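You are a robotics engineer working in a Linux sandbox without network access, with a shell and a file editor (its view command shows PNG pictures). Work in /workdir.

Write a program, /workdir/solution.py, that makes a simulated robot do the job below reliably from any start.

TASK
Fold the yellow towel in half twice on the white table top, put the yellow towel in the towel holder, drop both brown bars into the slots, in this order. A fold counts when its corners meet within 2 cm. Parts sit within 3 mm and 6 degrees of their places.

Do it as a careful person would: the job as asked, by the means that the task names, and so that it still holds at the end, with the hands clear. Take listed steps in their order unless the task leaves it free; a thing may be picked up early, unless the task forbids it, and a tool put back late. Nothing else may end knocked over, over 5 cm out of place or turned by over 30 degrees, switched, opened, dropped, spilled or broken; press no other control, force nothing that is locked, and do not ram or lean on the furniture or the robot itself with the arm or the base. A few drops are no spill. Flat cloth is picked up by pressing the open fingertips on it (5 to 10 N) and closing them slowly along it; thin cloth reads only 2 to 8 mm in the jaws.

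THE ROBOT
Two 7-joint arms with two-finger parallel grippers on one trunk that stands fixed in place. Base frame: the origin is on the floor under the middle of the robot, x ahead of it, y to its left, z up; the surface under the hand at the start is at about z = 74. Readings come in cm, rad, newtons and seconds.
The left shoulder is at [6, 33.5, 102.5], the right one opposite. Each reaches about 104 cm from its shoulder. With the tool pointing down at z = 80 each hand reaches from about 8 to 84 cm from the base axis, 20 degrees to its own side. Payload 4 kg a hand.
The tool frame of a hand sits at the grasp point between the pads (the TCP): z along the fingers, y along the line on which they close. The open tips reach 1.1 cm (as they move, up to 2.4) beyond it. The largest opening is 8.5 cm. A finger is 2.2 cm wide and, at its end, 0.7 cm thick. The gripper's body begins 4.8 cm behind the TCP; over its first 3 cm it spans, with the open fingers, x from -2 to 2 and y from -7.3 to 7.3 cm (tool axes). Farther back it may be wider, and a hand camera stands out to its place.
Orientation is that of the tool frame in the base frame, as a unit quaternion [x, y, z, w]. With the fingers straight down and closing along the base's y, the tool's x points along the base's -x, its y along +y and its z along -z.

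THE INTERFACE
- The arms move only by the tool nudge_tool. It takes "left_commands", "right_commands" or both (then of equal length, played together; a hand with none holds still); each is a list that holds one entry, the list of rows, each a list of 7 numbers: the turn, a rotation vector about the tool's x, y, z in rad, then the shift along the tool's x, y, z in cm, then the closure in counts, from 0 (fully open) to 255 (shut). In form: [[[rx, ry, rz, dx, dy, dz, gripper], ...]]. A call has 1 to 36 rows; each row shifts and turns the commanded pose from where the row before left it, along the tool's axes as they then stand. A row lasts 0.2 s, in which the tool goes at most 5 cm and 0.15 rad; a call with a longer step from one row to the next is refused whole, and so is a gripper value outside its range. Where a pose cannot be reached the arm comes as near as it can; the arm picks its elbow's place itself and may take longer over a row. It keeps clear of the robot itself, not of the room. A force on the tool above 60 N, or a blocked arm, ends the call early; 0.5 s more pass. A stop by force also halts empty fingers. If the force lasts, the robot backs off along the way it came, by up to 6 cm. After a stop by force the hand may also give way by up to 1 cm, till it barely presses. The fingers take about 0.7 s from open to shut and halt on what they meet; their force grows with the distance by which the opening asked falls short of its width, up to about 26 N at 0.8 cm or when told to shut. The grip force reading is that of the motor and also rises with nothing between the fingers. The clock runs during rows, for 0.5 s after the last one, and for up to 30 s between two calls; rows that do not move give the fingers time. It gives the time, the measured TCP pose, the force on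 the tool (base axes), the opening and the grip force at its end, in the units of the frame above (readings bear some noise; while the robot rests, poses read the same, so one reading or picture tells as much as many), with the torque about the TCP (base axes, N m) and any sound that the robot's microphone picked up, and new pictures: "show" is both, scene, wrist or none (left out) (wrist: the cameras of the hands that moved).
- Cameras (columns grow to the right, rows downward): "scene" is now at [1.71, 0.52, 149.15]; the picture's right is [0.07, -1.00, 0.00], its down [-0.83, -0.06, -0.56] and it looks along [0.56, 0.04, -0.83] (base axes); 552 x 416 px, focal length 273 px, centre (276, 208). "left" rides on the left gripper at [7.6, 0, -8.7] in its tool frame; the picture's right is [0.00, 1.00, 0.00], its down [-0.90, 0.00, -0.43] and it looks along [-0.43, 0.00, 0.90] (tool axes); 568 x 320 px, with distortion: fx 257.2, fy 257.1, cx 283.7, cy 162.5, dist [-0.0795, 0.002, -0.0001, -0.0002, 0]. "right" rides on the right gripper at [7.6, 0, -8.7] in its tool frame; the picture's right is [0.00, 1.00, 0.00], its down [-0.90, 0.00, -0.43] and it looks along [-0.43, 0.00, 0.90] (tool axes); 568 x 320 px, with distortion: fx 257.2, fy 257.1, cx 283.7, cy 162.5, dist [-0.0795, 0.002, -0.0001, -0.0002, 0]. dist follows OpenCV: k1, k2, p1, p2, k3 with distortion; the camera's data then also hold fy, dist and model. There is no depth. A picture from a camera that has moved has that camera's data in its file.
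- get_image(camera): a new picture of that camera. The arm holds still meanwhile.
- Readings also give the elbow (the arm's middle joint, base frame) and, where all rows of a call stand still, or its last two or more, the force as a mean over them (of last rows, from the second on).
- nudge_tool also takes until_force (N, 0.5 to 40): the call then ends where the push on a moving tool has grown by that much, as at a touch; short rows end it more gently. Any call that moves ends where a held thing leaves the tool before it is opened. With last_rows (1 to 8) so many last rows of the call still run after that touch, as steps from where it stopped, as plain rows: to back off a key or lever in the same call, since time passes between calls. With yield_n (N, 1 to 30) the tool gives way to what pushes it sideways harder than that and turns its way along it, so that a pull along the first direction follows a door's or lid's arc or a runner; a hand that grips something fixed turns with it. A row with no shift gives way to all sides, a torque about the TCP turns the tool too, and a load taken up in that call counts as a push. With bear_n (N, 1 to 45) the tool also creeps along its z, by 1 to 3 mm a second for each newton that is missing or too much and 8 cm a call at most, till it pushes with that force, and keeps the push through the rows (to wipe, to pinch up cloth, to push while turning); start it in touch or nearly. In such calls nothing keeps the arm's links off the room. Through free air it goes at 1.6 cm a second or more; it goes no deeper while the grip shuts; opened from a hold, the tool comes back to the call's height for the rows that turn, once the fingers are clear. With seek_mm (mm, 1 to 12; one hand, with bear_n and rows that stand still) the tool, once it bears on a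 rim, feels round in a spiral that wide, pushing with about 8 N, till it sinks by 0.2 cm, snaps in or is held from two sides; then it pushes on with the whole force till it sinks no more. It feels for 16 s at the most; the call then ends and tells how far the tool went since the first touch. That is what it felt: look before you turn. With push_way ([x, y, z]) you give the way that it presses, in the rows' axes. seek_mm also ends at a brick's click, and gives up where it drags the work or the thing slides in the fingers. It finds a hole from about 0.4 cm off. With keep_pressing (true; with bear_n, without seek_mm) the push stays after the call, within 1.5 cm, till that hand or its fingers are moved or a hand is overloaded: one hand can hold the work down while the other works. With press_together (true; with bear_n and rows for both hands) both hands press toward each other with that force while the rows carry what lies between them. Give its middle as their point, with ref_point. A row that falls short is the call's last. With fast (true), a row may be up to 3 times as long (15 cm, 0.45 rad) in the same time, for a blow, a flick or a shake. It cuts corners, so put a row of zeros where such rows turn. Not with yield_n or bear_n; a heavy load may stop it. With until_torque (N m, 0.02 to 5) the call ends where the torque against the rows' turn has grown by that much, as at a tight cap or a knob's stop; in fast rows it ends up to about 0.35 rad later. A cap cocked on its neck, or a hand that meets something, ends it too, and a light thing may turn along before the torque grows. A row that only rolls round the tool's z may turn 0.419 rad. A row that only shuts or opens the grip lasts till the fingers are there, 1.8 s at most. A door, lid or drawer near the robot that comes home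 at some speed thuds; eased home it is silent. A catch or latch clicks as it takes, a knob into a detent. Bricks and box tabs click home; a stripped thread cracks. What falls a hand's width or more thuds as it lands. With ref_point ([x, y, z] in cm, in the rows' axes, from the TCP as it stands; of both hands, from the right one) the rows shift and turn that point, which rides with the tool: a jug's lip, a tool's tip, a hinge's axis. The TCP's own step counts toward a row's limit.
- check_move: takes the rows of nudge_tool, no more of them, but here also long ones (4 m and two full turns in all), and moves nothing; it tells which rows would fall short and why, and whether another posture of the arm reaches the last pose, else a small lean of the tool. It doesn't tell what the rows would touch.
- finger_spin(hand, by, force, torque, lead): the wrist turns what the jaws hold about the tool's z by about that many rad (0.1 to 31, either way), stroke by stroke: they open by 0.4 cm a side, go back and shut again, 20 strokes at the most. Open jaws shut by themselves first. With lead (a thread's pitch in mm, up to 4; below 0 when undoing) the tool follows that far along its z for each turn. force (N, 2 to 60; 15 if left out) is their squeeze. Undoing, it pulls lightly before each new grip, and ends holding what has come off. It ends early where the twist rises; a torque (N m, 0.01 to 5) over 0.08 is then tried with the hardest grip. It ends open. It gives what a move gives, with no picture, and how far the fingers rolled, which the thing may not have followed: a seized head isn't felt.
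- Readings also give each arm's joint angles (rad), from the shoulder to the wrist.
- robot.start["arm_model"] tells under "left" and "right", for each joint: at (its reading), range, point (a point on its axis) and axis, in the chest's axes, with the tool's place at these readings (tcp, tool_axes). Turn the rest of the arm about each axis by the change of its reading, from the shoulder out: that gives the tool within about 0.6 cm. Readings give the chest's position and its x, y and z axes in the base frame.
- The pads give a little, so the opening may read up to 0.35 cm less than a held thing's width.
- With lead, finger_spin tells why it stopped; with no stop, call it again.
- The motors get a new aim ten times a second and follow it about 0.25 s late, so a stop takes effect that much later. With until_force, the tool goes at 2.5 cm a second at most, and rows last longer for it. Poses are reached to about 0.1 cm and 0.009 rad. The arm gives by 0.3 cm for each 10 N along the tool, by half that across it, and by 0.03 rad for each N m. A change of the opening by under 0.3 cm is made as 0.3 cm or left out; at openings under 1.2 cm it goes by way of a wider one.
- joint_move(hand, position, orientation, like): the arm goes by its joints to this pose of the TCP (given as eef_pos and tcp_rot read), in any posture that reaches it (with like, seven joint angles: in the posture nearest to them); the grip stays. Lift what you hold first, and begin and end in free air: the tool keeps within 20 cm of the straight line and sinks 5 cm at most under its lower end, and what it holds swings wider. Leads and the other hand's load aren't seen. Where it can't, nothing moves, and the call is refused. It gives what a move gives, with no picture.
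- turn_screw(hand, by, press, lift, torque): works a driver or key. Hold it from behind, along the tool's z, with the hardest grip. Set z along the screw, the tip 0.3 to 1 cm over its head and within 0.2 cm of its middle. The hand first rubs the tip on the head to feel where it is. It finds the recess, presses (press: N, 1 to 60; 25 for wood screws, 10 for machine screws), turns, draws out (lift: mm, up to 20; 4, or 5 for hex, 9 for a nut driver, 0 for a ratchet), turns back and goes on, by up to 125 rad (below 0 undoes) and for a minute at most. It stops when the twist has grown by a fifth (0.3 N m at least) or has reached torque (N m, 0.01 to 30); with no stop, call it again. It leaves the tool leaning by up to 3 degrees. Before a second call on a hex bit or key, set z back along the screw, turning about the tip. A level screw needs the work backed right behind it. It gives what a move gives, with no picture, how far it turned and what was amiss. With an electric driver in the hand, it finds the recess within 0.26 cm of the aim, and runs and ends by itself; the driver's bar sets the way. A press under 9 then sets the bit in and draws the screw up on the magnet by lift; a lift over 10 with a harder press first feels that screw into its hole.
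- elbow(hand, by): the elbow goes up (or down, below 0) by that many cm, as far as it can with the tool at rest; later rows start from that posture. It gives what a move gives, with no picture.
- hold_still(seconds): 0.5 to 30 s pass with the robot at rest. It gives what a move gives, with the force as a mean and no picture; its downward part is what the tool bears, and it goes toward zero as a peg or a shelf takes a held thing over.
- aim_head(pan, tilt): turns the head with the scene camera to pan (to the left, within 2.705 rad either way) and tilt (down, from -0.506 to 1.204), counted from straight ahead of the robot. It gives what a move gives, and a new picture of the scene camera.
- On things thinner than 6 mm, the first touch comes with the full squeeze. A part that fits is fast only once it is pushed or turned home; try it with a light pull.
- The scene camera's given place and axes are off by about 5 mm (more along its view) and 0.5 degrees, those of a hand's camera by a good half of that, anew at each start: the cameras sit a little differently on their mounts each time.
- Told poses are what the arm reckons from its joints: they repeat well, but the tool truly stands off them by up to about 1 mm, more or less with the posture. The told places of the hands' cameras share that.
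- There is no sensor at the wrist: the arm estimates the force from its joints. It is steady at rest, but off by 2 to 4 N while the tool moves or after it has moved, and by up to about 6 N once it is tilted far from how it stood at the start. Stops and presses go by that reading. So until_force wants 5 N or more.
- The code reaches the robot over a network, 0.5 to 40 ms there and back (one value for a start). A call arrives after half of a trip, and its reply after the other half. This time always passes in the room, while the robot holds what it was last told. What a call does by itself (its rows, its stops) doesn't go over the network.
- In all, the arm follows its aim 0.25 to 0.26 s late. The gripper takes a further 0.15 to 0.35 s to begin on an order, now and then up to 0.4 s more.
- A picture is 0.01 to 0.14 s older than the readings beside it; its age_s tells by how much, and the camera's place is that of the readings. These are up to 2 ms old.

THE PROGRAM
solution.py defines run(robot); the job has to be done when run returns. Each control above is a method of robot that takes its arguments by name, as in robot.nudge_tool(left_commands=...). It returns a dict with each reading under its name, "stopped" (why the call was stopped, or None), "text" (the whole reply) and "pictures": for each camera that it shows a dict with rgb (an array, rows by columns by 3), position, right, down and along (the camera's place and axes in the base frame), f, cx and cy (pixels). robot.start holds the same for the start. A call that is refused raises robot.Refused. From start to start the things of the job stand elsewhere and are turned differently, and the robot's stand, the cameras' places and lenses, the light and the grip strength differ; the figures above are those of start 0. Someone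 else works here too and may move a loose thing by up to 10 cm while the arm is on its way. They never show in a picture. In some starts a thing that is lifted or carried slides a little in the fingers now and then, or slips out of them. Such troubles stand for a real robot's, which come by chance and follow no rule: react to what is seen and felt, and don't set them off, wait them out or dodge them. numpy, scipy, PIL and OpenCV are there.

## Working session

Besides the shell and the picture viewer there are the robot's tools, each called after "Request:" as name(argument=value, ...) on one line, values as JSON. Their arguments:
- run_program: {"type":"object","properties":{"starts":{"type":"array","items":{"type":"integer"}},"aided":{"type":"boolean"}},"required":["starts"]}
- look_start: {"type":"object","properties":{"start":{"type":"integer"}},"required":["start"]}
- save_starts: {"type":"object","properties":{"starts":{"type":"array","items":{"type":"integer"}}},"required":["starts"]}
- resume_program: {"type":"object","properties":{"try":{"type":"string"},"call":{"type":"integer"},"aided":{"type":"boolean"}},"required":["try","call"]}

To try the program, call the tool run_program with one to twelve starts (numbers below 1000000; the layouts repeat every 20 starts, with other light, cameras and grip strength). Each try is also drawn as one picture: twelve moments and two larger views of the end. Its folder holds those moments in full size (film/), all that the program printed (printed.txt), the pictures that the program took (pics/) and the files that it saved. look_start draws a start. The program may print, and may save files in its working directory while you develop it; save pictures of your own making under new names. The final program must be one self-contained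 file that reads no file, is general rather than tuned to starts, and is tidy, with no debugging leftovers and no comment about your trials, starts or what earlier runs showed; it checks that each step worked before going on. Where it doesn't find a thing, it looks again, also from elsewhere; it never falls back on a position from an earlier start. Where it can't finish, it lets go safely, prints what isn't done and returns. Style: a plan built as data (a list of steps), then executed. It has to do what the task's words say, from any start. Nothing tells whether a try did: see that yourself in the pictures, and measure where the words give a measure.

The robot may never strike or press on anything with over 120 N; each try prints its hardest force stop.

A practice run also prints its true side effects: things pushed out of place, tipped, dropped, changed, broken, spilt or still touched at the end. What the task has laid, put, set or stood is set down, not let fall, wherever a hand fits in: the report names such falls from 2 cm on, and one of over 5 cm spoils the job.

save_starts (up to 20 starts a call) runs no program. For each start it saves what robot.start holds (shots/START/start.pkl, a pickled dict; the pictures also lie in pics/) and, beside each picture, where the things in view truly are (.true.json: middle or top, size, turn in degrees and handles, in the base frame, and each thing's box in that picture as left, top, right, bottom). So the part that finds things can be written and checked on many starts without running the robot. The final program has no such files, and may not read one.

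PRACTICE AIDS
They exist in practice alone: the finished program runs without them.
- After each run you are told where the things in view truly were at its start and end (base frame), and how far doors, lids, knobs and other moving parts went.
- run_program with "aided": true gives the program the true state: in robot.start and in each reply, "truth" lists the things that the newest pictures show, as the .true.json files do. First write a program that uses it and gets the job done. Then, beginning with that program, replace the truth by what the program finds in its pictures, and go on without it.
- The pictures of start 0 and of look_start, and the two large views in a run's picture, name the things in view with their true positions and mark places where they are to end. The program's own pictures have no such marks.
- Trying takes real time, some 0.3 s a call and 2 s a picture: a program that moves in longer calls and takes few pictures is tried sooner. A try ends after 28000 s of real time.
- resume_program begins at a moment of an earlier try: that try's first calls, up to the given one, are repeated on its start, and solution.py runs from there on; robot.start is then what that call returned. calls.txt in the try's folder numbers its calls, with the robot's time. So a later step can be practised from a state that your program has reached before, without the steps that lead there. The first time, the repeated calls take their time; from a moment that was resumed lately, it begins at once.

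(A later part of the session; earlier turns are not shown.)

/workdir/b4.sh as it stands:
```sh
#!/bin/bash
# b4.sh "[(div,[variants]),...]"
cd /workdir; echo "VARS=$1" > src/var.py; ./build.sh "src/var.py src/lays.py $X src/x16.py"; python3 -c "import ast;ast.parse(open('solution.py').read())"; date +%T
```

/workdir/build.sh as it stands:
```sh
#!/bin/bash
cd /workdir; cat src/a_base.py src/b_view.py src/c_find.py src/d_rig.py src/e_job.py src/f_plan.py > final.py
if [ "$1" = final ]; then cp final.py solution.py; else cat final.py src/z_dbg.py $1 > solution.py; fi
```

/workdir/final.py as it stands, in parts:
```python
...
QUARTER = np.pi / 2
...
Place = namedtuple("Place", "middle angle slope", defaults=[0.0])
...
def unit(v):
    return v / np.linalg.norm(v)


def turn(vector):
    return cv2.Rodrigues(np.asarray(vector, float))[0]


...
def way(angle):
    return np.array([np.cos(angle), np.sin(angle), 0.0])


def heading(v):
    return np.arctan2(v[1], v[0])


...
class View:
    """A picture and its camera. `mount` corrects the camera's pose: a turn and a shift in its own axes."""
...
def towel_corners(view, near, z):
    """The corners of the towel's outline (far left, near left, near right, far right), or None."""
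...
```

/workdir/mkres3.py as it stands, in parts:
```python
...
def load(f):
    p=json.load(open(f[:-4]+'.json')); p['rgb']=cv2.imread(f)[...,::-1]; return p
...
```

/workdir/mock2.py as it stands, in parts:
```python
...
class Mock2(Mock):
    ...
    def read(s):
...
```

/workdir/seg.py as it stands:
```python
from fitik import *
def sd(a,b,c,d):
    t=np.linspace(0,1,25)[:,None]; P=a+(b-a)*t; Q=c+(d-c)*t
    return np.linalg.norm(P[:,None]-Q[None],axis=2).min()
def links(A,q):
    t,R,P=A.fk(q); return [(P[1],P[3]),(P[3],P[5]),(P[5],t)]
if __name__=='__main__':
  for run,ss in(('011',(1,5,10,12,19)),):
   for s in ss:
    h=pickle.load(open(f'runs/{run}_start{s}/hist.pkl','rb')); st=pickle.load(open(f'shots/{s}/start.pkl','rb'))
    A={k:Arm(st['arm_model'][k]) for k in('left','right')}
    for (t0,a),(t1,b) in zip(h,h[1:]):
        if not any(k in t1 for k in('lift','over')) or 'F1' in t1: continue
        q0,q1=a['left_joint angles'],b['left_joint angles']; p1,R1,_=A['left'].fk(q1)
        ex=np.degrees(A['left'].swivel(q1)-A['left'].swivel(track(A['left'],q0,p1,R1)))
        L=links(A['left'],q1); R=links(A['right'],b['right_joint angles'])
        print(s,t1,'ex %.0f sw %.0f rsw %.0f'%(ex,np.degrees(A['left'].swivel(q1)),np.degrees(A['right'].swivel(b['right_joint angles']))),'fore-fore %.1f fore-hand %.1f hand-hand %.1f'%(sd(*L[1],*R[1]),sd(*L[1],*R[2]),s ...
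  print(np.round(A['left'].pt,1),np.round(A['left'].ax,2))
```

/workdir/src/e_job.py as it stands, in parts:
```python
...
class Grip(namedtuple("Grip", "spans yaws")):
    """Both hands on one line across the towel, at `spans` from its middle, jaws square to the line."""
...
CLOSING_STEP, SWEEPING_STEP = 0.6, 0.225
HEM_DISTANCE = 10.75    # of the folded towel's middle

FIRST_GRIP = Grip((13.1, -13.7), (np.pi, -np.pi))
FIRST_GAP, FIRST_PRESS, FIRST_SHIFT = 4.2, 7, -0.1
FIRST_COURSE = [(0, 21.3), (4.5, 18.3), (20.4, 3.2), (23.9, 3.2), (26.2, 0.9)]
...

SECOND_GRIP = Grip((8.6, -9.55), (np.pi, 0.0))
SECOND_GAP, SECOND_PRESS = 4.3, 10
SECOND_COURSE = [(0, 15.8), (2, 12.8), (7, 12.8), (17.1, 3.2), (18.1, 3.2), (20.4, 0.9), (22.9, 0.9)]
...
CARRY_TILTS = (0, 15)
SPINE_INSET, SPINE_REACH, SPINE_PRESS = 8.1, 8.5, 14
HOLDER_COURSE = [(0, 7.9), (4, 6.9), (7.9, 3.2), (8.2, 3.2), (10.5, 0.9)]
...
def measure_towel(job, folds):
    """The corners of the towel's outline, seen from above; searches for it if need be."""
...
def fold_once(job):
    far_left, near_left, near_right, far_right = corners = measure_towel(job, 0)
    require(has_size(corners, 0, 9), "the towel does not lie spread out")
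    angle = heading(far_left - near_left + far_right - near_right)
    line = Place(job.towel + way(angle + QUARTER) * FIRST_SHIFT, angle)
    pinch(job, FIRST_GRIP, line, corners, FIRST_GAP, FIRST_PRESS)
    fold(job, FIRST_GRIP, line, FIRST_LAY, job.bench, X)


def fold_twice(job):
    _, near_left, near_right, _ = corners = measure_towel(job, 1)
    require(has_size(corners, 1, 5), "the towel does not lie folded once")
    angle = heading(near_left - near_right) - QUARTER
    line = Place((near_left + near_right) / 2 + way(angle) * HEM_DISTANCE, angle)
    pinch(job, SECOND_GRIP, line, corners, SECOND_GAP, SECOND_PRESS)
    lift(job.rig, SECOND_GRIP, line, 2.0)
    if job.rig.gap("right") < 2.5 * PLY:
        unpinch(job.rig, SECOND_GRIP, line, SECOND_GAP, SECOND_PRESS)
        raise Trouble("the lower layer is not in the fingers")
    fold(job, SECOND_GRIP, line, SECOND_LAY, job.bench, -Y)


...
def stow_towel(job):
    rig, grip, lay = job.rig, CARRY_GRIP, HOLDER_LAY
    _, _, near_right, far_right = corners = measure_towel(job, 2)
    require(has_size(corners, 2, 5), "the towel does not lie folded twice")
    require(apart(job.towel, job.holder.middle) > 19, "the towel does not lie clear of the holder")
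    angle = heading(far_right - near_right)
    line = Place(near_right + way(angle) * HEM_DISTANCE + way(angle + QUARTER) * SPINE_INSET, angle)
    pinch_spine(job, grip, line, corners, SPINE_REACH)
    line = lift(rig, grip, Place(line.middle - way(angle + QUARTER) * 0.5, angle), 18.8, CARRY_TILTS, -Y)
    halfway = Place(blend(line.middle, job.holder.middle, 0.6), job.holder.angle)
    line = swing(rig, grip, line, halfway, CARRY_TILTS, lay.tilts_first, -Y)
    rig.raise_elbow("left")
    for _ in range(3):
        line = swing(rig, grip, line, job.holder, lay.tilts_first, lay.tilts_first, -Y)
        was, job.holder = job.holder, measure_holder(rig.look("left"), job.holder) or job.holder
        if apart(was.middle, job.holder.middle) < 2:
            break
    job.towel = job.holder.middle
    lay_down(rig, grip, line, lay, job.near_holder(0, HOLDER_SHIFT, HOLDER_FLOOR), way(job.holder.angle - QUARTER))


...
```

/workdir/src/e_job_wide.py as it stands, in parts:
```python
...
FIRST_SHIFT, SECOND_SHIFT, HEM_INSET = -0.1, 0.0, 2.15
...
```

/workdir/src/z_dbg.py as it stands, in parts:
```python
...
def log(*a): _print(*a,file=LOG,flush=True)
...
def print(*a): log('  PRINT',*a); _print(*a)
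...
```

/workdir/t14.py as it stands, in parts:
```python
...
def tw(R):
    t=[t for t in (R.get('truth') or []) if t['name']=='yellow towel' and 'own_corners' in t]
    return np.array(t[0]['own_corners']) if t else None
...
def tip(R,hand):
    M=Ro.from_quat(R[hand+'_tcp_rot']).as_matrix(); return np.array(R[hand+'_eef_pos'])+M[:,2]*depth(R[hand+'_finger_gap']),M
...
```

View /workdir/v/a.png

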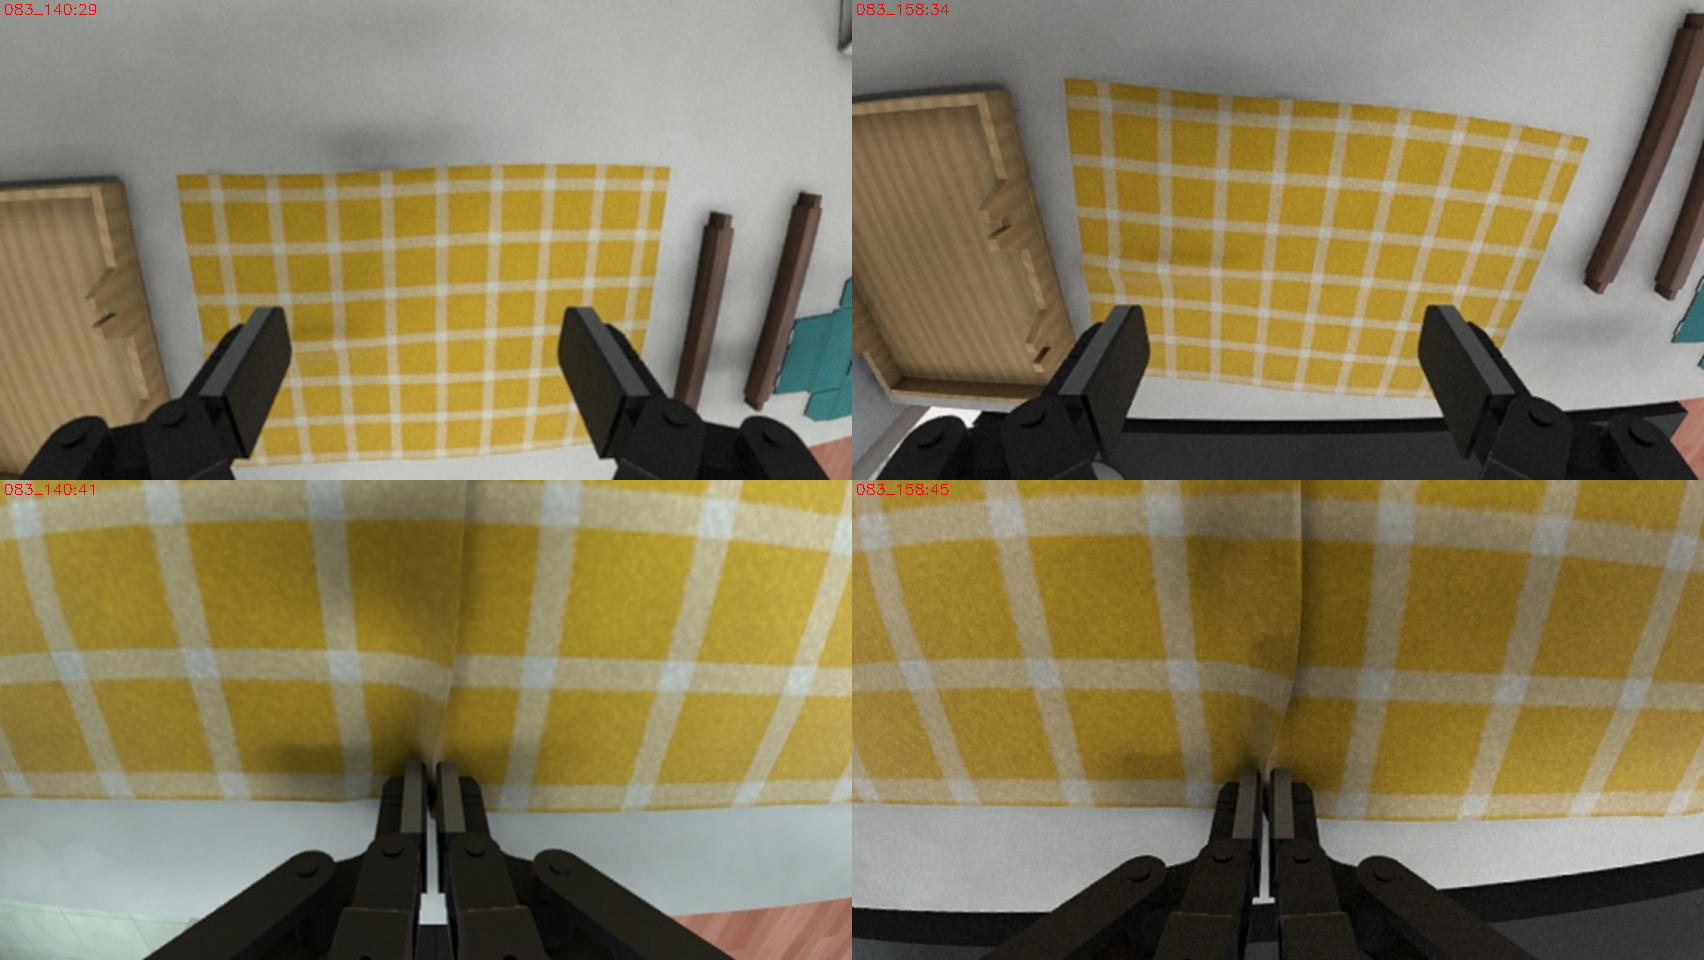

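```bash
cd /workdir && grep -h "^FIRST_GAP\|^FIRST_GRIP\|^VARS" runs/070_start80/solution.py runs/067_start60/solution.py | cut -c1-330; python3 t35.py 070; python3 t35.py 067; python3 t34.py 070
```

```text
FIRST_GRIP = Grip((13.1, -13.7), (np.pi, -np.pi))
FIRST_GAP, SECOND_GAP = 4.2, 4.3
VARS=[(1,['SECOND_PRESS=7','SECOND_PRESS=12']),(2,['SECOND_GRIP=Grip((8.6,-9.55),(np.pi,0))','pass','SECOND_GRIP=Grip((8.6,-7.65),(np.pi,0))'])]
FIRST_GRIP = Grip((13.1, -13.1), (np.pi, -np.pi))
FIRST_GAP, SECOND_GAP = 4.2, 8.0
VARS=[(1,['SPINE_INSET=7.6','SPINE_INSET=8.1']),(2,['SECOND_GAP=8.0','SECOND_GAP=8.45']),(4,['FIRST_GRIP=Grip((13.1,-13.7),(np.pi,-np.pi))','FIRST_GAP=4.7','FIRST_GRIP=Grip((13.1,-12.4),(np.pi,-np.pi))']),(1,['STROKE=1.1'])]
070_86   L -0.17 in 1.7 R -0.14 in 0.7 take [1.8 1.7 1.5 1.8] hang [19.5 19.5 19.3 19.2] g 0.27 0.24 dx 0.4 0.6 dy  0.0  0.4 top 75.3
070_90   L -0.04 in 1.5 R -0.08 in 0.9 take [1.7 1.6 1.5 1.7] hang [19.4 19.4 19.4 19.3] g 0.28 0.28 dx 0.4 0.6 dy -0.1  0.4 top 75.3
070_91   L -0.03 in 1.4 R -0.01 in 0.9 take [1.8 1.6 1.5 1.8] hang [19.4 19.4 19.6 19.4] g 0.28 0.28 dx 0.3 0.6 dy  0.0  0.4 top 75.2
070_80   L -0.19 in 1.2 R -0.39 in 0.9 take [2.1 1.3 1.7 1.7] hang [19.5 19.5 19.5 19.4] g 0.27 0.27 dx 0.8 0.5 dy  0.0  0.4 top 75.4
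070_82   L -0.12 in 1.5 R -0.11 in 1.0 take [1.7 1.7 1.5 1.7] hang [19.7 19.7 19.6 19.4] g 0.28 0.28 dx 0.4 0.5 dy  0.0  0.4 top 75.2
070_84   L -0.21 in 1.6 R -0.32 in 0.7 take [1.8 1.7 1.6 1.7] hang [19.6 19.6 19.5 19.4] g 0.27 0.24 dx 0.4 0.5 dy -0.1  0.4 top 75.1
070_85   L -0.31 in 1.6 R -0.28 in 0.8 take [1.7 1.7 1.5 1.7] hang [19.6 19.6 19.5 19.4] g 0.28 0.28 dx 0.3 0.5 dy -0.1  0.4 top 75.2
070_87   L -0.13 in 1.3 R -0.09 in 0.9 take [2.1 1.4 1.6 1.7] hang [19.6 19.5 19.5 19.4] g 0.28 0.28 dx 0.6 0.5 dy  0.0  0.3 top 75.3
070_89   L -0.11 in 1.5 R  0.09 in 0.8 take [1.9 1.5 1.4 1.8] hang [19.6 19.6 19.5 19.4] g 0.23 0.23 dx 0.3 0.5 dy -0.1  0.3 top 75.3
070_83   L -0.36 in 1.5 R -0.30 in 0.9 take [2.1 1.5 1.6 1.6] hang [19.4 19.4 19.6 19.4] g 0.26 0.26 dx 1.1 0.4 dy  0.0  0.3 top 75.5
070_88   L -0.12 in 1.5 R -0.16 in 0.9 take [1.8 1.6 1.6 1.7] hang [19.6 19.6 19.4 19.3] g 0.29 0.29 dx 0.4 0.3 dy -0.1  0.3 top 75.2
070_81   L -0.01 in 1.4 R  0.10 in 1.1 take [1.7 1.6 1.6 1.9] hang [19.6 19.6 19.5 19.4] g 0.28 0.28 dx 0.3 0.3 dy -0.1  0.4 top 75.7
067_66   L -0.18 in 1.4 R -0.25 in 1.6 take [2.2 1.7 2.  2.5] hang [19.5 19.5 18.6 18.9] g 0.25 0.25 dx 0.8 1.5 dy  0.0  0.3 top 76.4
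067_68   L  0.09 in 1.5 R  0.03 in 2.2 take [1.7 1.6 1.5 1.9] hang [19.6 19.6 19.4 19.3] g 0.25 0.25 dx 0.6 1.0 dy -0.2  0.2 top 75.5
067_67   L -0.34 in 1.3 R -0.20 in 1.5 take [3.2 2.5 1.8 1.9] hang [19.  18.4 19.4 19.3] g 0.24 0.24 dx 1.5 0.8 dy  0.2  0.6 top 76.6
067_69   L -0.21 in 1.7 R -0.14 in 2.2 take [1.9 1.5 1.5 1.8] hang [19.6 19.6 19.5 19.4] g 0.23 0.23 dx 0.5 0.8 dy -0.1  0.2 top 75.4
067_62   L -0.18 in 1.6 R -0.21 in 0.8 take [1.8 1.7 1.7 1.6] hang [19.6 19.5 19.5 19.4] g 0.26 0.26 dx 0.5 0.7 dy -0.1  0.4 top 75.5
067_71   L  0.00 in 1.6 R -0.13 in 2.1 take [1.7 1.8 1.6 1.8] hang [19.4 19.4 19.5 19.3] g 0.24 0.24 dx 0.6 0.7 dy -0.2  0.3 top 75.4
067_60   L -0.11 in 1.2 R -0.09 in 0.7 take [2.  1.3 1.5 1.7] hang [19.5 19.4 19.5 19.3] g 0.23 0.23 dx 0.8 0.6 dy -0.1  0.3 top 75.4
067_70   L -0.13 in 1.5 R -0.06 in 2.2 take [1.8 1.6 1.6 1.8] hang [19.4 19.4 19.4 19.3] g 0.2 0.23 dx 0.5 0.6 dy -0.1  0.3 top 75.4
067_61   L -0.07 in 1.5 R  0.02 in 0.9 take [1.6 1.7 1.5 1.8] hang [19.6 19.6 19.5 19.4] g 0.24 0.24 dx 0.3 0.5 dy -0.1  0.4 top 75.2
067_63   L -0.22 in 1.6 R -0.25 in 0.8 take [1.9 1.6 1.5 1.7] hang [19.4 19.4 19.5 19.4] g 0.25 0.25 dx 0.3 0.5 dy -0.1  0.3 top 75.2
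067_65   L -0.18 in 1.4 R -0.20 in 1.5 take [1.8 1.7 1.7 1.7] hang [19.5 19.5 19.3 19.3] g 0.23 0.23 dx 0.5 0.4 dy -0.1  0.3 top 75.3
067_64   L -0.14 in 1.7 R  0.05 in 1.4 take [1.8 1.7 3.1 2.4] hang [19.5 19.5 17.2 19. ] g 0.24 0.24 dx 0.4 0.1 dy  0.6  0.9 top 75.3
070_90   dx 0.4 0.6 dy -0.1  0.4 top 75.3 | tip-mid y top  0.03 low -0.12 inset top 3.27 low 2.77 | take [1.8 0.3 0.7 1.8] g 0.4 0.19
070_85   dx 0.3 0.5 dy -0.1  0.4 top 75.2 | tip-mid y top  0.08 low -0.07 inset top 3.17 low 2.77 | take [2.1 1.3 1.  1.2] g 0.48 0.2
070_84   dx 0.4 0.5 dy -0.1  0.4 top 75.1 | tip-mid y top  0.01 low -0.14 inset top 3.17 low 2.72 | take [2.  0.2 0.2 1.5] g 0.48 0.24
070_91   dx 0.3 0.6 dy  0.0  0.4 top 75.2 | tip-mid y top  0.18 low -0.02 inset top 3.46 low 3.01 | take [2.1 1.8 1.6 1.6] g 0.2 0.32
070_86   dx 0.4 0.6 dy  0.0  0.4 top 75.3 | tip-mid y top  0.12 low -0.08 inset top 1.26 low 0.76 | take [1.9 1.9 1.6 1.7] g 0.32 0.35
070_81   dx 0.3 0.3 dy -0.1  0.4 top 75.7 | tip-mid y top  0.23 low  0.08 inset top 1.50 low 1.20 | take [2.  1.8 1.5 1.6] g 0.36 0.39
070_89   dx 0.3 0.5 dy -0.1  0.3 top 75.3 | tip-mid y top  0.13 low  0.03 inset top 2.30 low 1.90 | take [1.7 1.6 1.6 1.7] g 0.35 0.41
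070_83   dx 1.1 0.4 dy  0.0  0.3 top 75.5 | tip-mid y top -0.07 low -0.22 inset top 2.51 low 1.76 | take [2.3 2.2 1.1 1.2] g 0.36 0.43
070_88   dx 0.4 0.3 dy -0.1  0.3 top 75.2 | tip-mid y top  0.10 low -0.00 inset top 2.41 low 2.06 | take [2.  1.9 1.6 1.6] g 0.48 0.43
070_82   dx 0.4 0.5 dy  0.0  0.4 top 75.2 | tip-mid y top  0.21 low  0.01 inset top 2.37 low 1.92 | take [1.9 1.9 1.5 1.6] g 0.39 0.44
070_80   dx 0.8 0.5 dy  0.0  0.4 top 75.4 | tip-mid y top  0.10 low -0.10 inset top 1.26 low 0.61 | take [2.2 2.1 1.2 1.3] g 0.48 0.45
070_87   dx 0.6 0.5 dy  0.0  0.3 top 75.3 | tip-mid y top  0.10 low -0.05 inset top 1.39 low 0.84 | take [2.  1.9 1.4 1.5] g 0.45 0.45
```

```bash
cd /workdir && cat > t36.py <<'E'
# T pinch versus outcome
import sys,glob,re,pickle,numpy as np
from t14 import tw,tip
def f(v): return '['+' '.join('%4.1f'%x for x in v)+']'
rows=[]
for d in sorted(glob.glob('runs/*_start*')):
    if d[5:8] not in sys.argv[1:]: continue
    try: H=pickle.load(open(d+'/hist.pkl','rb'))
    except: continue
    T=[i for i,h in enumerate(H) if h['tag'].startswith('put')]; B=[i for i in T if H[i]['kw'].get('bear_n')]
    if not B: continue
    x=[x for x in H[:B[0]] if x['pic'] and tw(x['r']) is not None][-1]; c=tw(x['r']); o=np.array([t for t in x['r']['truth'] if t['name']=='yellow towel'][0]['corners'])
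    def rest(r,k):
        p,M=tip(r,k); j=M[:,1]*np.sign(M[1,1]); return p+j*r[k+'_finger_gap']/2
    a=rest(H[B[0]]['r'],'right'); e=rest(H[B[-1]]['r'],'right')
    S=[(tw(H[i]['r']),H[i-1]['r']) for i in T if i>B[-1] and H[i]['pic'] and tw(H[i]['r']) is not None]; hang=[(k,r) for k,r in S if k[:,2].min()>80]
    if not hang: continue
    k,r=hang[0]; end=S[-1][0]; M=np.linalg.norm(end[:,None]-end[None],axis=2).max(); ix=[0,3,2,1]
    rows.append((c[0,1]-a[1],'%s L %s spine %.2f in %.1f drift %5.2f moved %s hang %s g %.2f end %s M %.1f'%(d[5:].replace('start','').ljust(8),f(c[ix,1]-a[1]),a[1]-o[:,1].min(),a[0]-c[0,0],e[1]-a[1],f((S[0][0]-c)[ix,1]),f(tip(r,'right')[0][2]-k[ix,2]),r['right_finger_gap'],f((end-end[0])[[3,2,1],1]),M)))
for r in sorted(rows): print(r[1])
E
python3 t36.py 071 081 083 082
```

```text
081_114  L [ 6.2  6.4  6.3  5.4] spine 8.19 in 1.4 drift -0.15 moved [-0.1  0.0 -0.2 -0.1] hang [ 7.0  7.6  7.6  7.6] g 0.89 end [ 0.2  0.1  0.1] M 0.8
081_111  L [ 6.2  5.9  5.8  5.0] spine 8.47 in 1.5 drift -0.31 moved [-0.4 -0.4 -0.4 -0.4] hang [ 7.0  7.0  7.1  6.0] g 0.81 end [-0.3 -0.2 -1.7] M 1.8
081_118  L [ 6.3  6.1  6.0  5.1] spine 8.34 in 1.5 drift -0.34 moved [ 0.0 -0.2 -0.3 -0.2] hang [ 7.3  7.3  7.4  7.5] g 0.73 end [-0.2 -0.3 -0.3] M 0.7
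071_98   L [ 6.4  6.8  6.5  6.0] spine 8.34 in 2.5 drift -0.08 moved [ 0.2  0.1  0.1  0.1] hang [ 7.2  7.5  7.5  8.1] g 1.04 end [ 0.0 -0.2 -0.1] M 0.7
081_112  L [ 6.4  6.2  6.0  5.4] spine 8.24 in 1.4 drift -0.34 moved [ 0.2  0.4  0.5  0.5] hang [ 7.3  7.4  7.4  7.6] g 0.68 end [-0.2 -0.3 -0.2] M 0.8
082_111  L [ 6.4  6.2  6.1  5.7] spine 8.70 in 1.3 drift -0.34 moved [ 0.3  0.3  0.2  0.3] hang [ 7.3  7.4  7.4  7.7] g 0.70 end [-0.1 -0.2 -0.1] M 0.9
071_101  L [ 6.4  6.2  6.0  5.6] spine 8.50 in 1.3 drift -0.45 moved [ 0.2  0.3  0.2  0.2] hang [ 7.3  7.3  7.4  7.7] g 0.72 end [-0.1 -0.1 -0.2] M 0.6
071_95   L [ 6.4  6.2  6.0  5.4] spine 8.28 in 1.5 drift -0.39 moved [ 0.2  0.4  0.5  0.5] hang [ 7.3  7.3  7.4  7.7] g 0.65 end [-0.2 -0.3 -0.4] M 0.6
081_115  L [ 6.4  6.3  6.2  5.7] spine 8.16 in 1.4 drift -0.39 moved [ 0.2  0.3  0.3  0.3] hang [ 7.1  7.2  7.3  7.7] g 0.65 end [-0.1 -0.4 -0.1] M 0.6
083_147  L [ 6.4  6.1  6.0  5.4] spine 8.26 in 1.4 drift -0.40 moved [ 0.0  0.2  0.2  0.1] hang [ 6.8  6.9  7.1  7.4] g 0.64 end [-0.2 -0.3 -0.4] M 0.7
071_96   L [ 6.5  6.6  6.3  5.2] spine 8.24 in 1.5 drift -0.52 moved [-0.5 -0.4 -0.6 -0.5] hang [ 7.1  8.9  8.9  9.0] g 0.56 end [ 1.5  1.3  0.7] M 1.9
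083_145  L [ 6.5  6.8  6.4  6.1] spine 8.33 in 2.1 drift -0.36 moved [-0.1  0.1 -0.1 -0.1] hang [ 7.1  8.7  8.8  8.3] g 0.76 end [ 0.5  1.5  0.5] M 2.3
071_97   L [ 6.5  6.4  6.1  5.4] spine 8.22 in 1.5 drift -0.31 moved [ 0.1  0.2  0.3  0.3] hang [ 7.2  7.4  7.4  7.5] g 0.68 end [-0.2 -0.2 -0.5] M 0.7
071_99   L [ 6.5  6.3  6.1  5.4] spine 8.32 in 1.8 drift -0.38 moved [ 0.0  0.3  0.3  0.3] hang [ 7.2  7.4  7.4  7.6] g 0.86 end [ 0.0 -0.2 -1.8] M 2.6
071_103  L [ 6.5  6.3  6.2  5.2] spine 8.00 in 1.5 drift -0.41 moved [-0.1 -0.4 -0.4 -0.5] hang [ 7.2  7.3  7.3  7.4] g 0.72 end [ 0.0  0.0 -0.4] M 0.6
081_119  L [ 6.5  6.3  6.2  5.3] spine 8.19 in 1.5 drift -0.32 moved [ 0.0  0.2  0.3  0.2] hang [ 7.2  7.3  7.4  7.4] g 0.71 end [-0.1 -0.3 -0.2] M 0.9
071_100  L [ 6.5  6.4  6.0  5.3] spine 7.97 in 1.2 drift -0.40 moved [-0.2 -0.5 -0.5 -0.4] hang [ 7.3  7.2  7.1  7.2] g 0.72 end [-0.1 -0.3 -0.5] M 0.8
071_92   L [ 6.5  6.3  6.3  5.3] spine 8.07 in 1.5 drift -0.39 moved [-0.1 -0.2 -0.3 -0.2] hang [ 7.2  7.3  7.3  7.2] g 0.72 end [ 0.0  0.0 -0.5] M 0.9
083_143  L [ 6.5  6.3  6.3  5.4] spine 7.97 in 1.4 drift -0.39 moved [-0.1  0.1  0.1  0.2] hang [ 6.9  7.0  7.2  7.5] g 0.68 end [-0.1 -0.3 -0.1] M 0.9
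081_117  L [ 6.5  6.4  6.1  5.4] spine 8.17 in 1.6 drift -0.25 moved [ 0.1  0.0  0.0  0.1] hang [ 7.3  7.4  7.4  7.5] g 0.89 end [-0.3 -0.4 -0.3] M 0.6
083_159  L [ 6.5  6.3  6.4  5.7] spine 8.16 in 1.1 drift -0.35 moved [ 0.1  0.2  0.2  0.1] hang [ 6.7  6.9  7.1  7.3] g 0.64 end [ 0.0 -0.2 -0.2] M 1.1
081_113  L [ 6.5  6.3  6.1  5.5] spine 8.16 in 1.4 drift -0.44 moved [ 0.0  0.3  0.3  0.4] hang [ 7.2  7.4  7.5  7.7] g 0.66 end [ 0.0 -0.3 -0.1] M 0.5
083_152  L [ 6.5  6.3  6.2  5.8] spine 7.95 in 1.2 drift -0.20 moved [ 0.2  0.3  0.3  0.3] hang [ 6.9  6.9  7.1  7.5] g 0.64 end [-0.2 -0.3 -0.4] M 0.7
081_125  L [ 6.6  6.3  6.2  5.4] spine 8.03 in 1.3 drift -0.37 moved [ 0.1  0.4  0.3  0.4] hang [ 7.1  7.2  7.3  7.5] g 0.68 end [-0.1 -0.2 -0.1] M 0.8
081_110  L [ 6.6  6.4  6.3  5.3] spine 8.02 in 1.6 drift -0.37 moved [-0.4 -0.4 -0.6 -0.4] hang [ 6.9  7.3  7.4  7.2] g 0.72 end [ 0.0 -0.1 -0.3] M 0.7
071_102  L [ 6.6  6.4  6.2  5.6] spine 8.12 in 1.9 drift -0.48 moved [-0.1  0.1  0.4  0.4] hang [ 7.1  7.0  7.2  7.5] g 0.65 end [-0.1 -0.1 -0.3] M 0.6
081_116  L [ 6.6  6.4  6.1  5.5] spine 7.91 in 1.6 drift -0.35 moved [ 0.1  0.4  0.6  0.6] hang [ 7.1  7.2  7.3  7.6] g 0.68 end [-0.1 -0.3 -0.4] M 0.7
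083_141  L [ 6.6  6.3  6.4  5.6] spine 8.20 in 1.7 drift -0.35 moved [-0.3 -0.2 -0.2 -0.2] hang [ 6.7  6.8  7.0  7.4] g 0.75 end [-0.2 -0.4 -0.5] M 0.7
083_144  L [ 6.6  6.4  6.2  5.8] spine 8.09 in 1.4 drift -0.38 moved [ 0.1  0.3  0.3  0.3] hang [ 6.9  7.0  7.2  7.7] g 0.64 end [-0.1 -0.3 -0.1] M 0.7
083_151  L [ 6.7  6.4  6.4  6.0] spine 7.85 in 1.4 drift -0.42 moved [-0.1  0.1  0.1  0.1] hang [ 6.9  7.2  7.3  7.7] g 0.63 end [ 0.0 -0.2 -0.1] M 0.8
071_93   L [ 6.7  6.5  6.3  5.4] spine 7.93 in 1.4 drift -0.37 moved [-0.2 -0.4 -0.4 -0.3] hang [ 7.4  7.3  7.3  7.2] g 0.67 end [-0.2 -0.3 -0.6] M 0.8
071_94   L [ 6.7  6.5  6.4  5.6] spine 7.98 in 1.7 drift -0.35 moved [-0.1  0.1  0.2  0.3] hang [ 7.2  7.3  7.4  7.6] g 0.67 end [ 0.0 -0.1 -0.3] M 0.7
```

```bash
cd /workdir && cat src/b_view.py | sed -n 1,40p; grep -n "def towel_corners" -A32 src/c_find.py; cat > t37.py <<'E'
# perceived corners of the twice-folded towel versus truth
import sys,glob,re,pickle,json,cv2,numpy as np
from t14 import tw
import final as F
def f(v): return '['+' '.join('%5.2f'%x for x in v)+']'
E=[]
for d in sorted(glob.glob('runs/*_start*')):
    if d[5:8] not in sys.argv[1:]: continue
    H=pickle.load(open(d+'/hist.pkl','rb')); L=open(d+'/log.txt').read(); mt=re.search(r'mount (\[.*?\]) (\[.*?\])',L); m=np.r_[np.radians(eval(mt[1])),eval(mt[2])]
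    P=[h for h in H if h['pic']]; fs=[x for x in sorted(glob.glob(d+'/pics/*.png')) if '/000_' not in x]
    k=[i for i,h in enumerate(P) if h['tag'].startswith('put')]
    if not k: continue
    h=P[k[0]]; p=dict(h['pic']['left']); p['rgb']=cv2.imread(fs[k[0]])[...,::-1]; c=tw(h['r']); t=[t for t in h['r']['truth'] if t['name']=='yellow towel'][0]
    q=F.towel_corners(F.View(p,m),np.array(t['centre']),74.6); e=[q[1,1]-c[:,1].max(),q[1,0]-c[:,0].min(),q[1,1]-q[2,1],q[0,1]-q[3,1],q[1,0]-q[2,0]]; E.append(e)
    print(d[5:].replace('start','').ljust(8),f(e))
print(f(np.mean(E,0)),f(np.std(E,0)))
E
python3 t37.py 071 081 083
```

```text
# ---------------------------------------------------------------- pictures

MOUNT_PLAY = np.array([0.005] * 3 + [0.3] * 3)


class View:
    """A picture and its camera. `mount` corrects the camera's pose: a turn and a shift in its own axes."""

    def __init__(self, picture, mount=np.zeros(6)):
        self.picture, self.mount = picture, mount
        axes = np.column_stack([picture[k] for k in ("right", "down", "along")])
        self.axes = axes @ turn(mount[:3])
        self.eye = np.array(picture["position"]) + axes @ mount[3:]
        self.focal = np.array([picture["f"], picture.get("fy", picture["f"])])
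        self.centre = np.array([picture["cx"], picture["cy"]])
        self.dist = np.array(picture.get("dist", np.zeros(5)), float)

    def remounted(self, mount):
        view = View(self.picture, mount)
        view.balanced = self.balanced
        return view

    def bend(self, flat):
        r2 = np.minimum((flat ** 2).sum(-1, keepdims=True), 3.0)
        return 1 + self.dist[0] * r2 + self.dist[1] * r2 ** 2

    def pixels(self, points):
        local = (points - self.eye) @ self.axes
        flat = local[..., :2] / np.maximum(local[..., 2:], 1e-3)
        return flat * self.bend(flat) * self.focal + self.centre

    def on_plane(self, pixels, z):
        flat = bent = (pixels - self.centre) / self.focal
        for _ in range(12):
            flat = bent / self.bend(flat)
        rays = flat @ self.axes[:, :2].T + self.axes[:, 2]
        return self.eye + rays * ((z - self.eye[2]) / rays[..., 2])[..., None]

    @cached_property
36:def towel_corners(view, near, z):
37-    """The corners of the towel's outline (far left, near left, near right, far right), or None."""
38-    patch = cloth_patch(view, at(near, z), 38)
39-    if patch is None:
40-        return None
41-    angle = (np.radians(cv2.minAreaRect(np.float32(patch[:, :2]))[2]) + np.pi / 4) % QUARTER - np.pi / 4
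42-    lines = []
43-    for side in range(4):
44-        hem = hem_points(view, patch, way(angle + side * QUARTER))
45-        if len(hem) < 25:
46-            return None
47-        dx, dy, x, y = cv2.fitLine(np.float32(hem[:, :2]), cv2.DIST_L1, 0, 0.001, 0.001).ravel()
48-        lines.append([dy, -dx, dx * y - dy * x])
49-    corners = np.cross(lines, np.roll(lines, -1, 0))
50-    return np.array([at(c[:2] / c[2], TABLE) for c in corners])
51-
52-
53-def side_lengths(corners):
54-    """Lengths of the left, near, right and far sides."""
55-    return np.linalg.norm(corners - np.roll(corners, -1, 0), axis=1)
56-
57-
58-def cloth_areas(view, corners, margin):
59-    """The areas of yellow cloth that show within and beyond an outline, widened by a margin."""
60-    step = 0.3
61-    points = grid(corners.mean(0), 34, step)
62-    inward = np.cross(Z, np.roll(corners, -1, 0) - corners) / side_lengths(corners)[:, None]
63-    within = ((points[..., None, :] - corners) * inward).sum(-1).min(-1) > -margin
64-    cloth = cloth_mask(view.colours(points), step)
65-    return cloth[within].sum() * step ** 2, cloth[~within].sum() * step ** 2
66-
67-
68-# ---------------------------------------------------------------- finding the holder
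071_100  [-0.10  0.41 14.83 15.13  1.13]
071_101  [-0.09  0.23 14.72 15.07  1.09]
071_102  [-0.11  0.17 14.92 15.24  0.28]
071_103  [-0.12  0.42 14.84 14.97  0.79]
071_92   [-0.07  0.21 14.87 15.16  1.01]
071_93   [-0.24  0.28 14.80 15.09  1.08]
071_94   [-0.26  0.20 14.88 15.01  0.65]
071_95   [ 0.04  0.46 14.86 15.12  1.08]
071_96   [ 0.12  0.16 15.14 15.14  0.73]
071_97   [ 0.03  0.28 14.96 14.92  0.80]
071_98   [-0.06  0.07 15.10 15.10 -0.30]
071_99   [-0.06  0.31 14.80 15.01  0.74]
081_110  [-0.07  0.37 14.93 15.20  0.83]
081_111  [ 0.04  0.11 14.83 15.15  0.78]
081_112  [-0.05  0.65 14.80 14.88  1.27]
081_113  [-0.19  0.42 14.89 15.02  1.06]
081_114  [ 0.09  0.24 15.00 15.12  1.02]
081_115  [-0.06  0.20 14.93 15.12  1.01]
081_116  [-0.17  0.28 14.89 15.01  0.90]
081_117  [-0.12  0.41 14.88 15.01  0.79]
081_118  [-0.03  0.23 14.75 15.18  1.02]
081_119  [-0.07  0.49 14.89 15.15  1.17]
081_125  [-0.11  0.33 14.93 15.32  1.27]
083_141  [ 0.00  0.10 14.92 15.14  0.63]
083_143  [-0.15  0.28 14.86 15.05  0.96]
083_144  [ 0.06  0.42 14.95 15.05  1.23]
083_145  [-0.01 -0.06 15.21 14.90  0.00]
083_147  [ 0.02  0.26 14.80 15.06  1.07]
083_151  [-0.20  0.19 14.84 15.03  0.95]
083_152  [-0.13  0.33 14.79 15.04  1.17]
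083_159  [-0.00  0.18 14.96 15.07  1.31]
[-0.07  0.28 14.90 15.08  0.89] [ 0.09  0.14  0.11  0.09  0.35]
```

```bash
cd /workdir && python3 - <<'E'
s=open('src/e_job.py').read()
def R(a,b):
    global s
    assert a in s,a
    s=s.replace(a,b)
R("HEM_DISTANCE = 10.75 ","HEM_DISTANCE = 10.25 ")
R("Grip((13.1, -13.7)","Grip((12.95, -13.7)")
R("FIRST_GAP, FIRST_PRESS, FIRST_SHIFT = 4.2, 7, -0.1","FIRST_GAP, FIRST_PRESS = 4.2, 7")
R("""    angle = heading(far_left - near_left + far_right - near_right)
    line = Place(job.towel + way(angle + QUARTER) * FIRST_SHIFT, angle)
""","""    line = Place(job.towel, heading(far_left - near_left + far_right - near_right))
""")
R("Grip((8.6, -9.55)","Grip((9.1, -9.05)")
R("SECOND_GAP, SECOND_PRESS = 4.3, 10","SECOND_GAP, SECOND_PRESS, SECOND_SHIFT = 4.3, 10, -0.22")
R("line = Place((near_left + near_right) / 2 + way(angle) * HEM_DISTANCE, angle)","line = Place((near_left + near_right) / 2 + turn(Z * angle) @ [HEM_DISTANCE, SECOND_SHIFT, 0], angle)")
R("SPINE_INSET, SPINE_REACH, SPINE_PRESS = 8.1, 8.5, 14","FREE_END = 6.65     # from the resting fingertip to the towel's corners\nSPINE_REACH, SPINE_PRESS = 8.5, 14")
R("    _, _, near_right, far_right = corners = measure_towel(job, 2)","    _, near_left, near_right, far_right = corners = measure_towel(job, 2)")
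R("line = Place(near_right + way(angle) * HEM_DISTANCE + way(angle + QUARTER) * SPINE_INSET, angle)","line = Place(near_left + unit(near_right - near_left) * FREE_END + way(angle) * HEM_DISTANCE, angle)")
open('src/e_job.py','w').write(s)
E
./b4.sh "[(1,['pass'])]"; OMP_NUM_THREADS=1 python3 mock3.py pass 12 0 3
```

```text
02:56:27
0 [59.  35.5] F2:hover=11.3 F2:pinch=11.0 F2:lift=11.9 T:lift=11.1 T[True ey3 l6:0.43 t43]
3 [54.  40.5]  T[True ey1 r4:0.52 t45]
```

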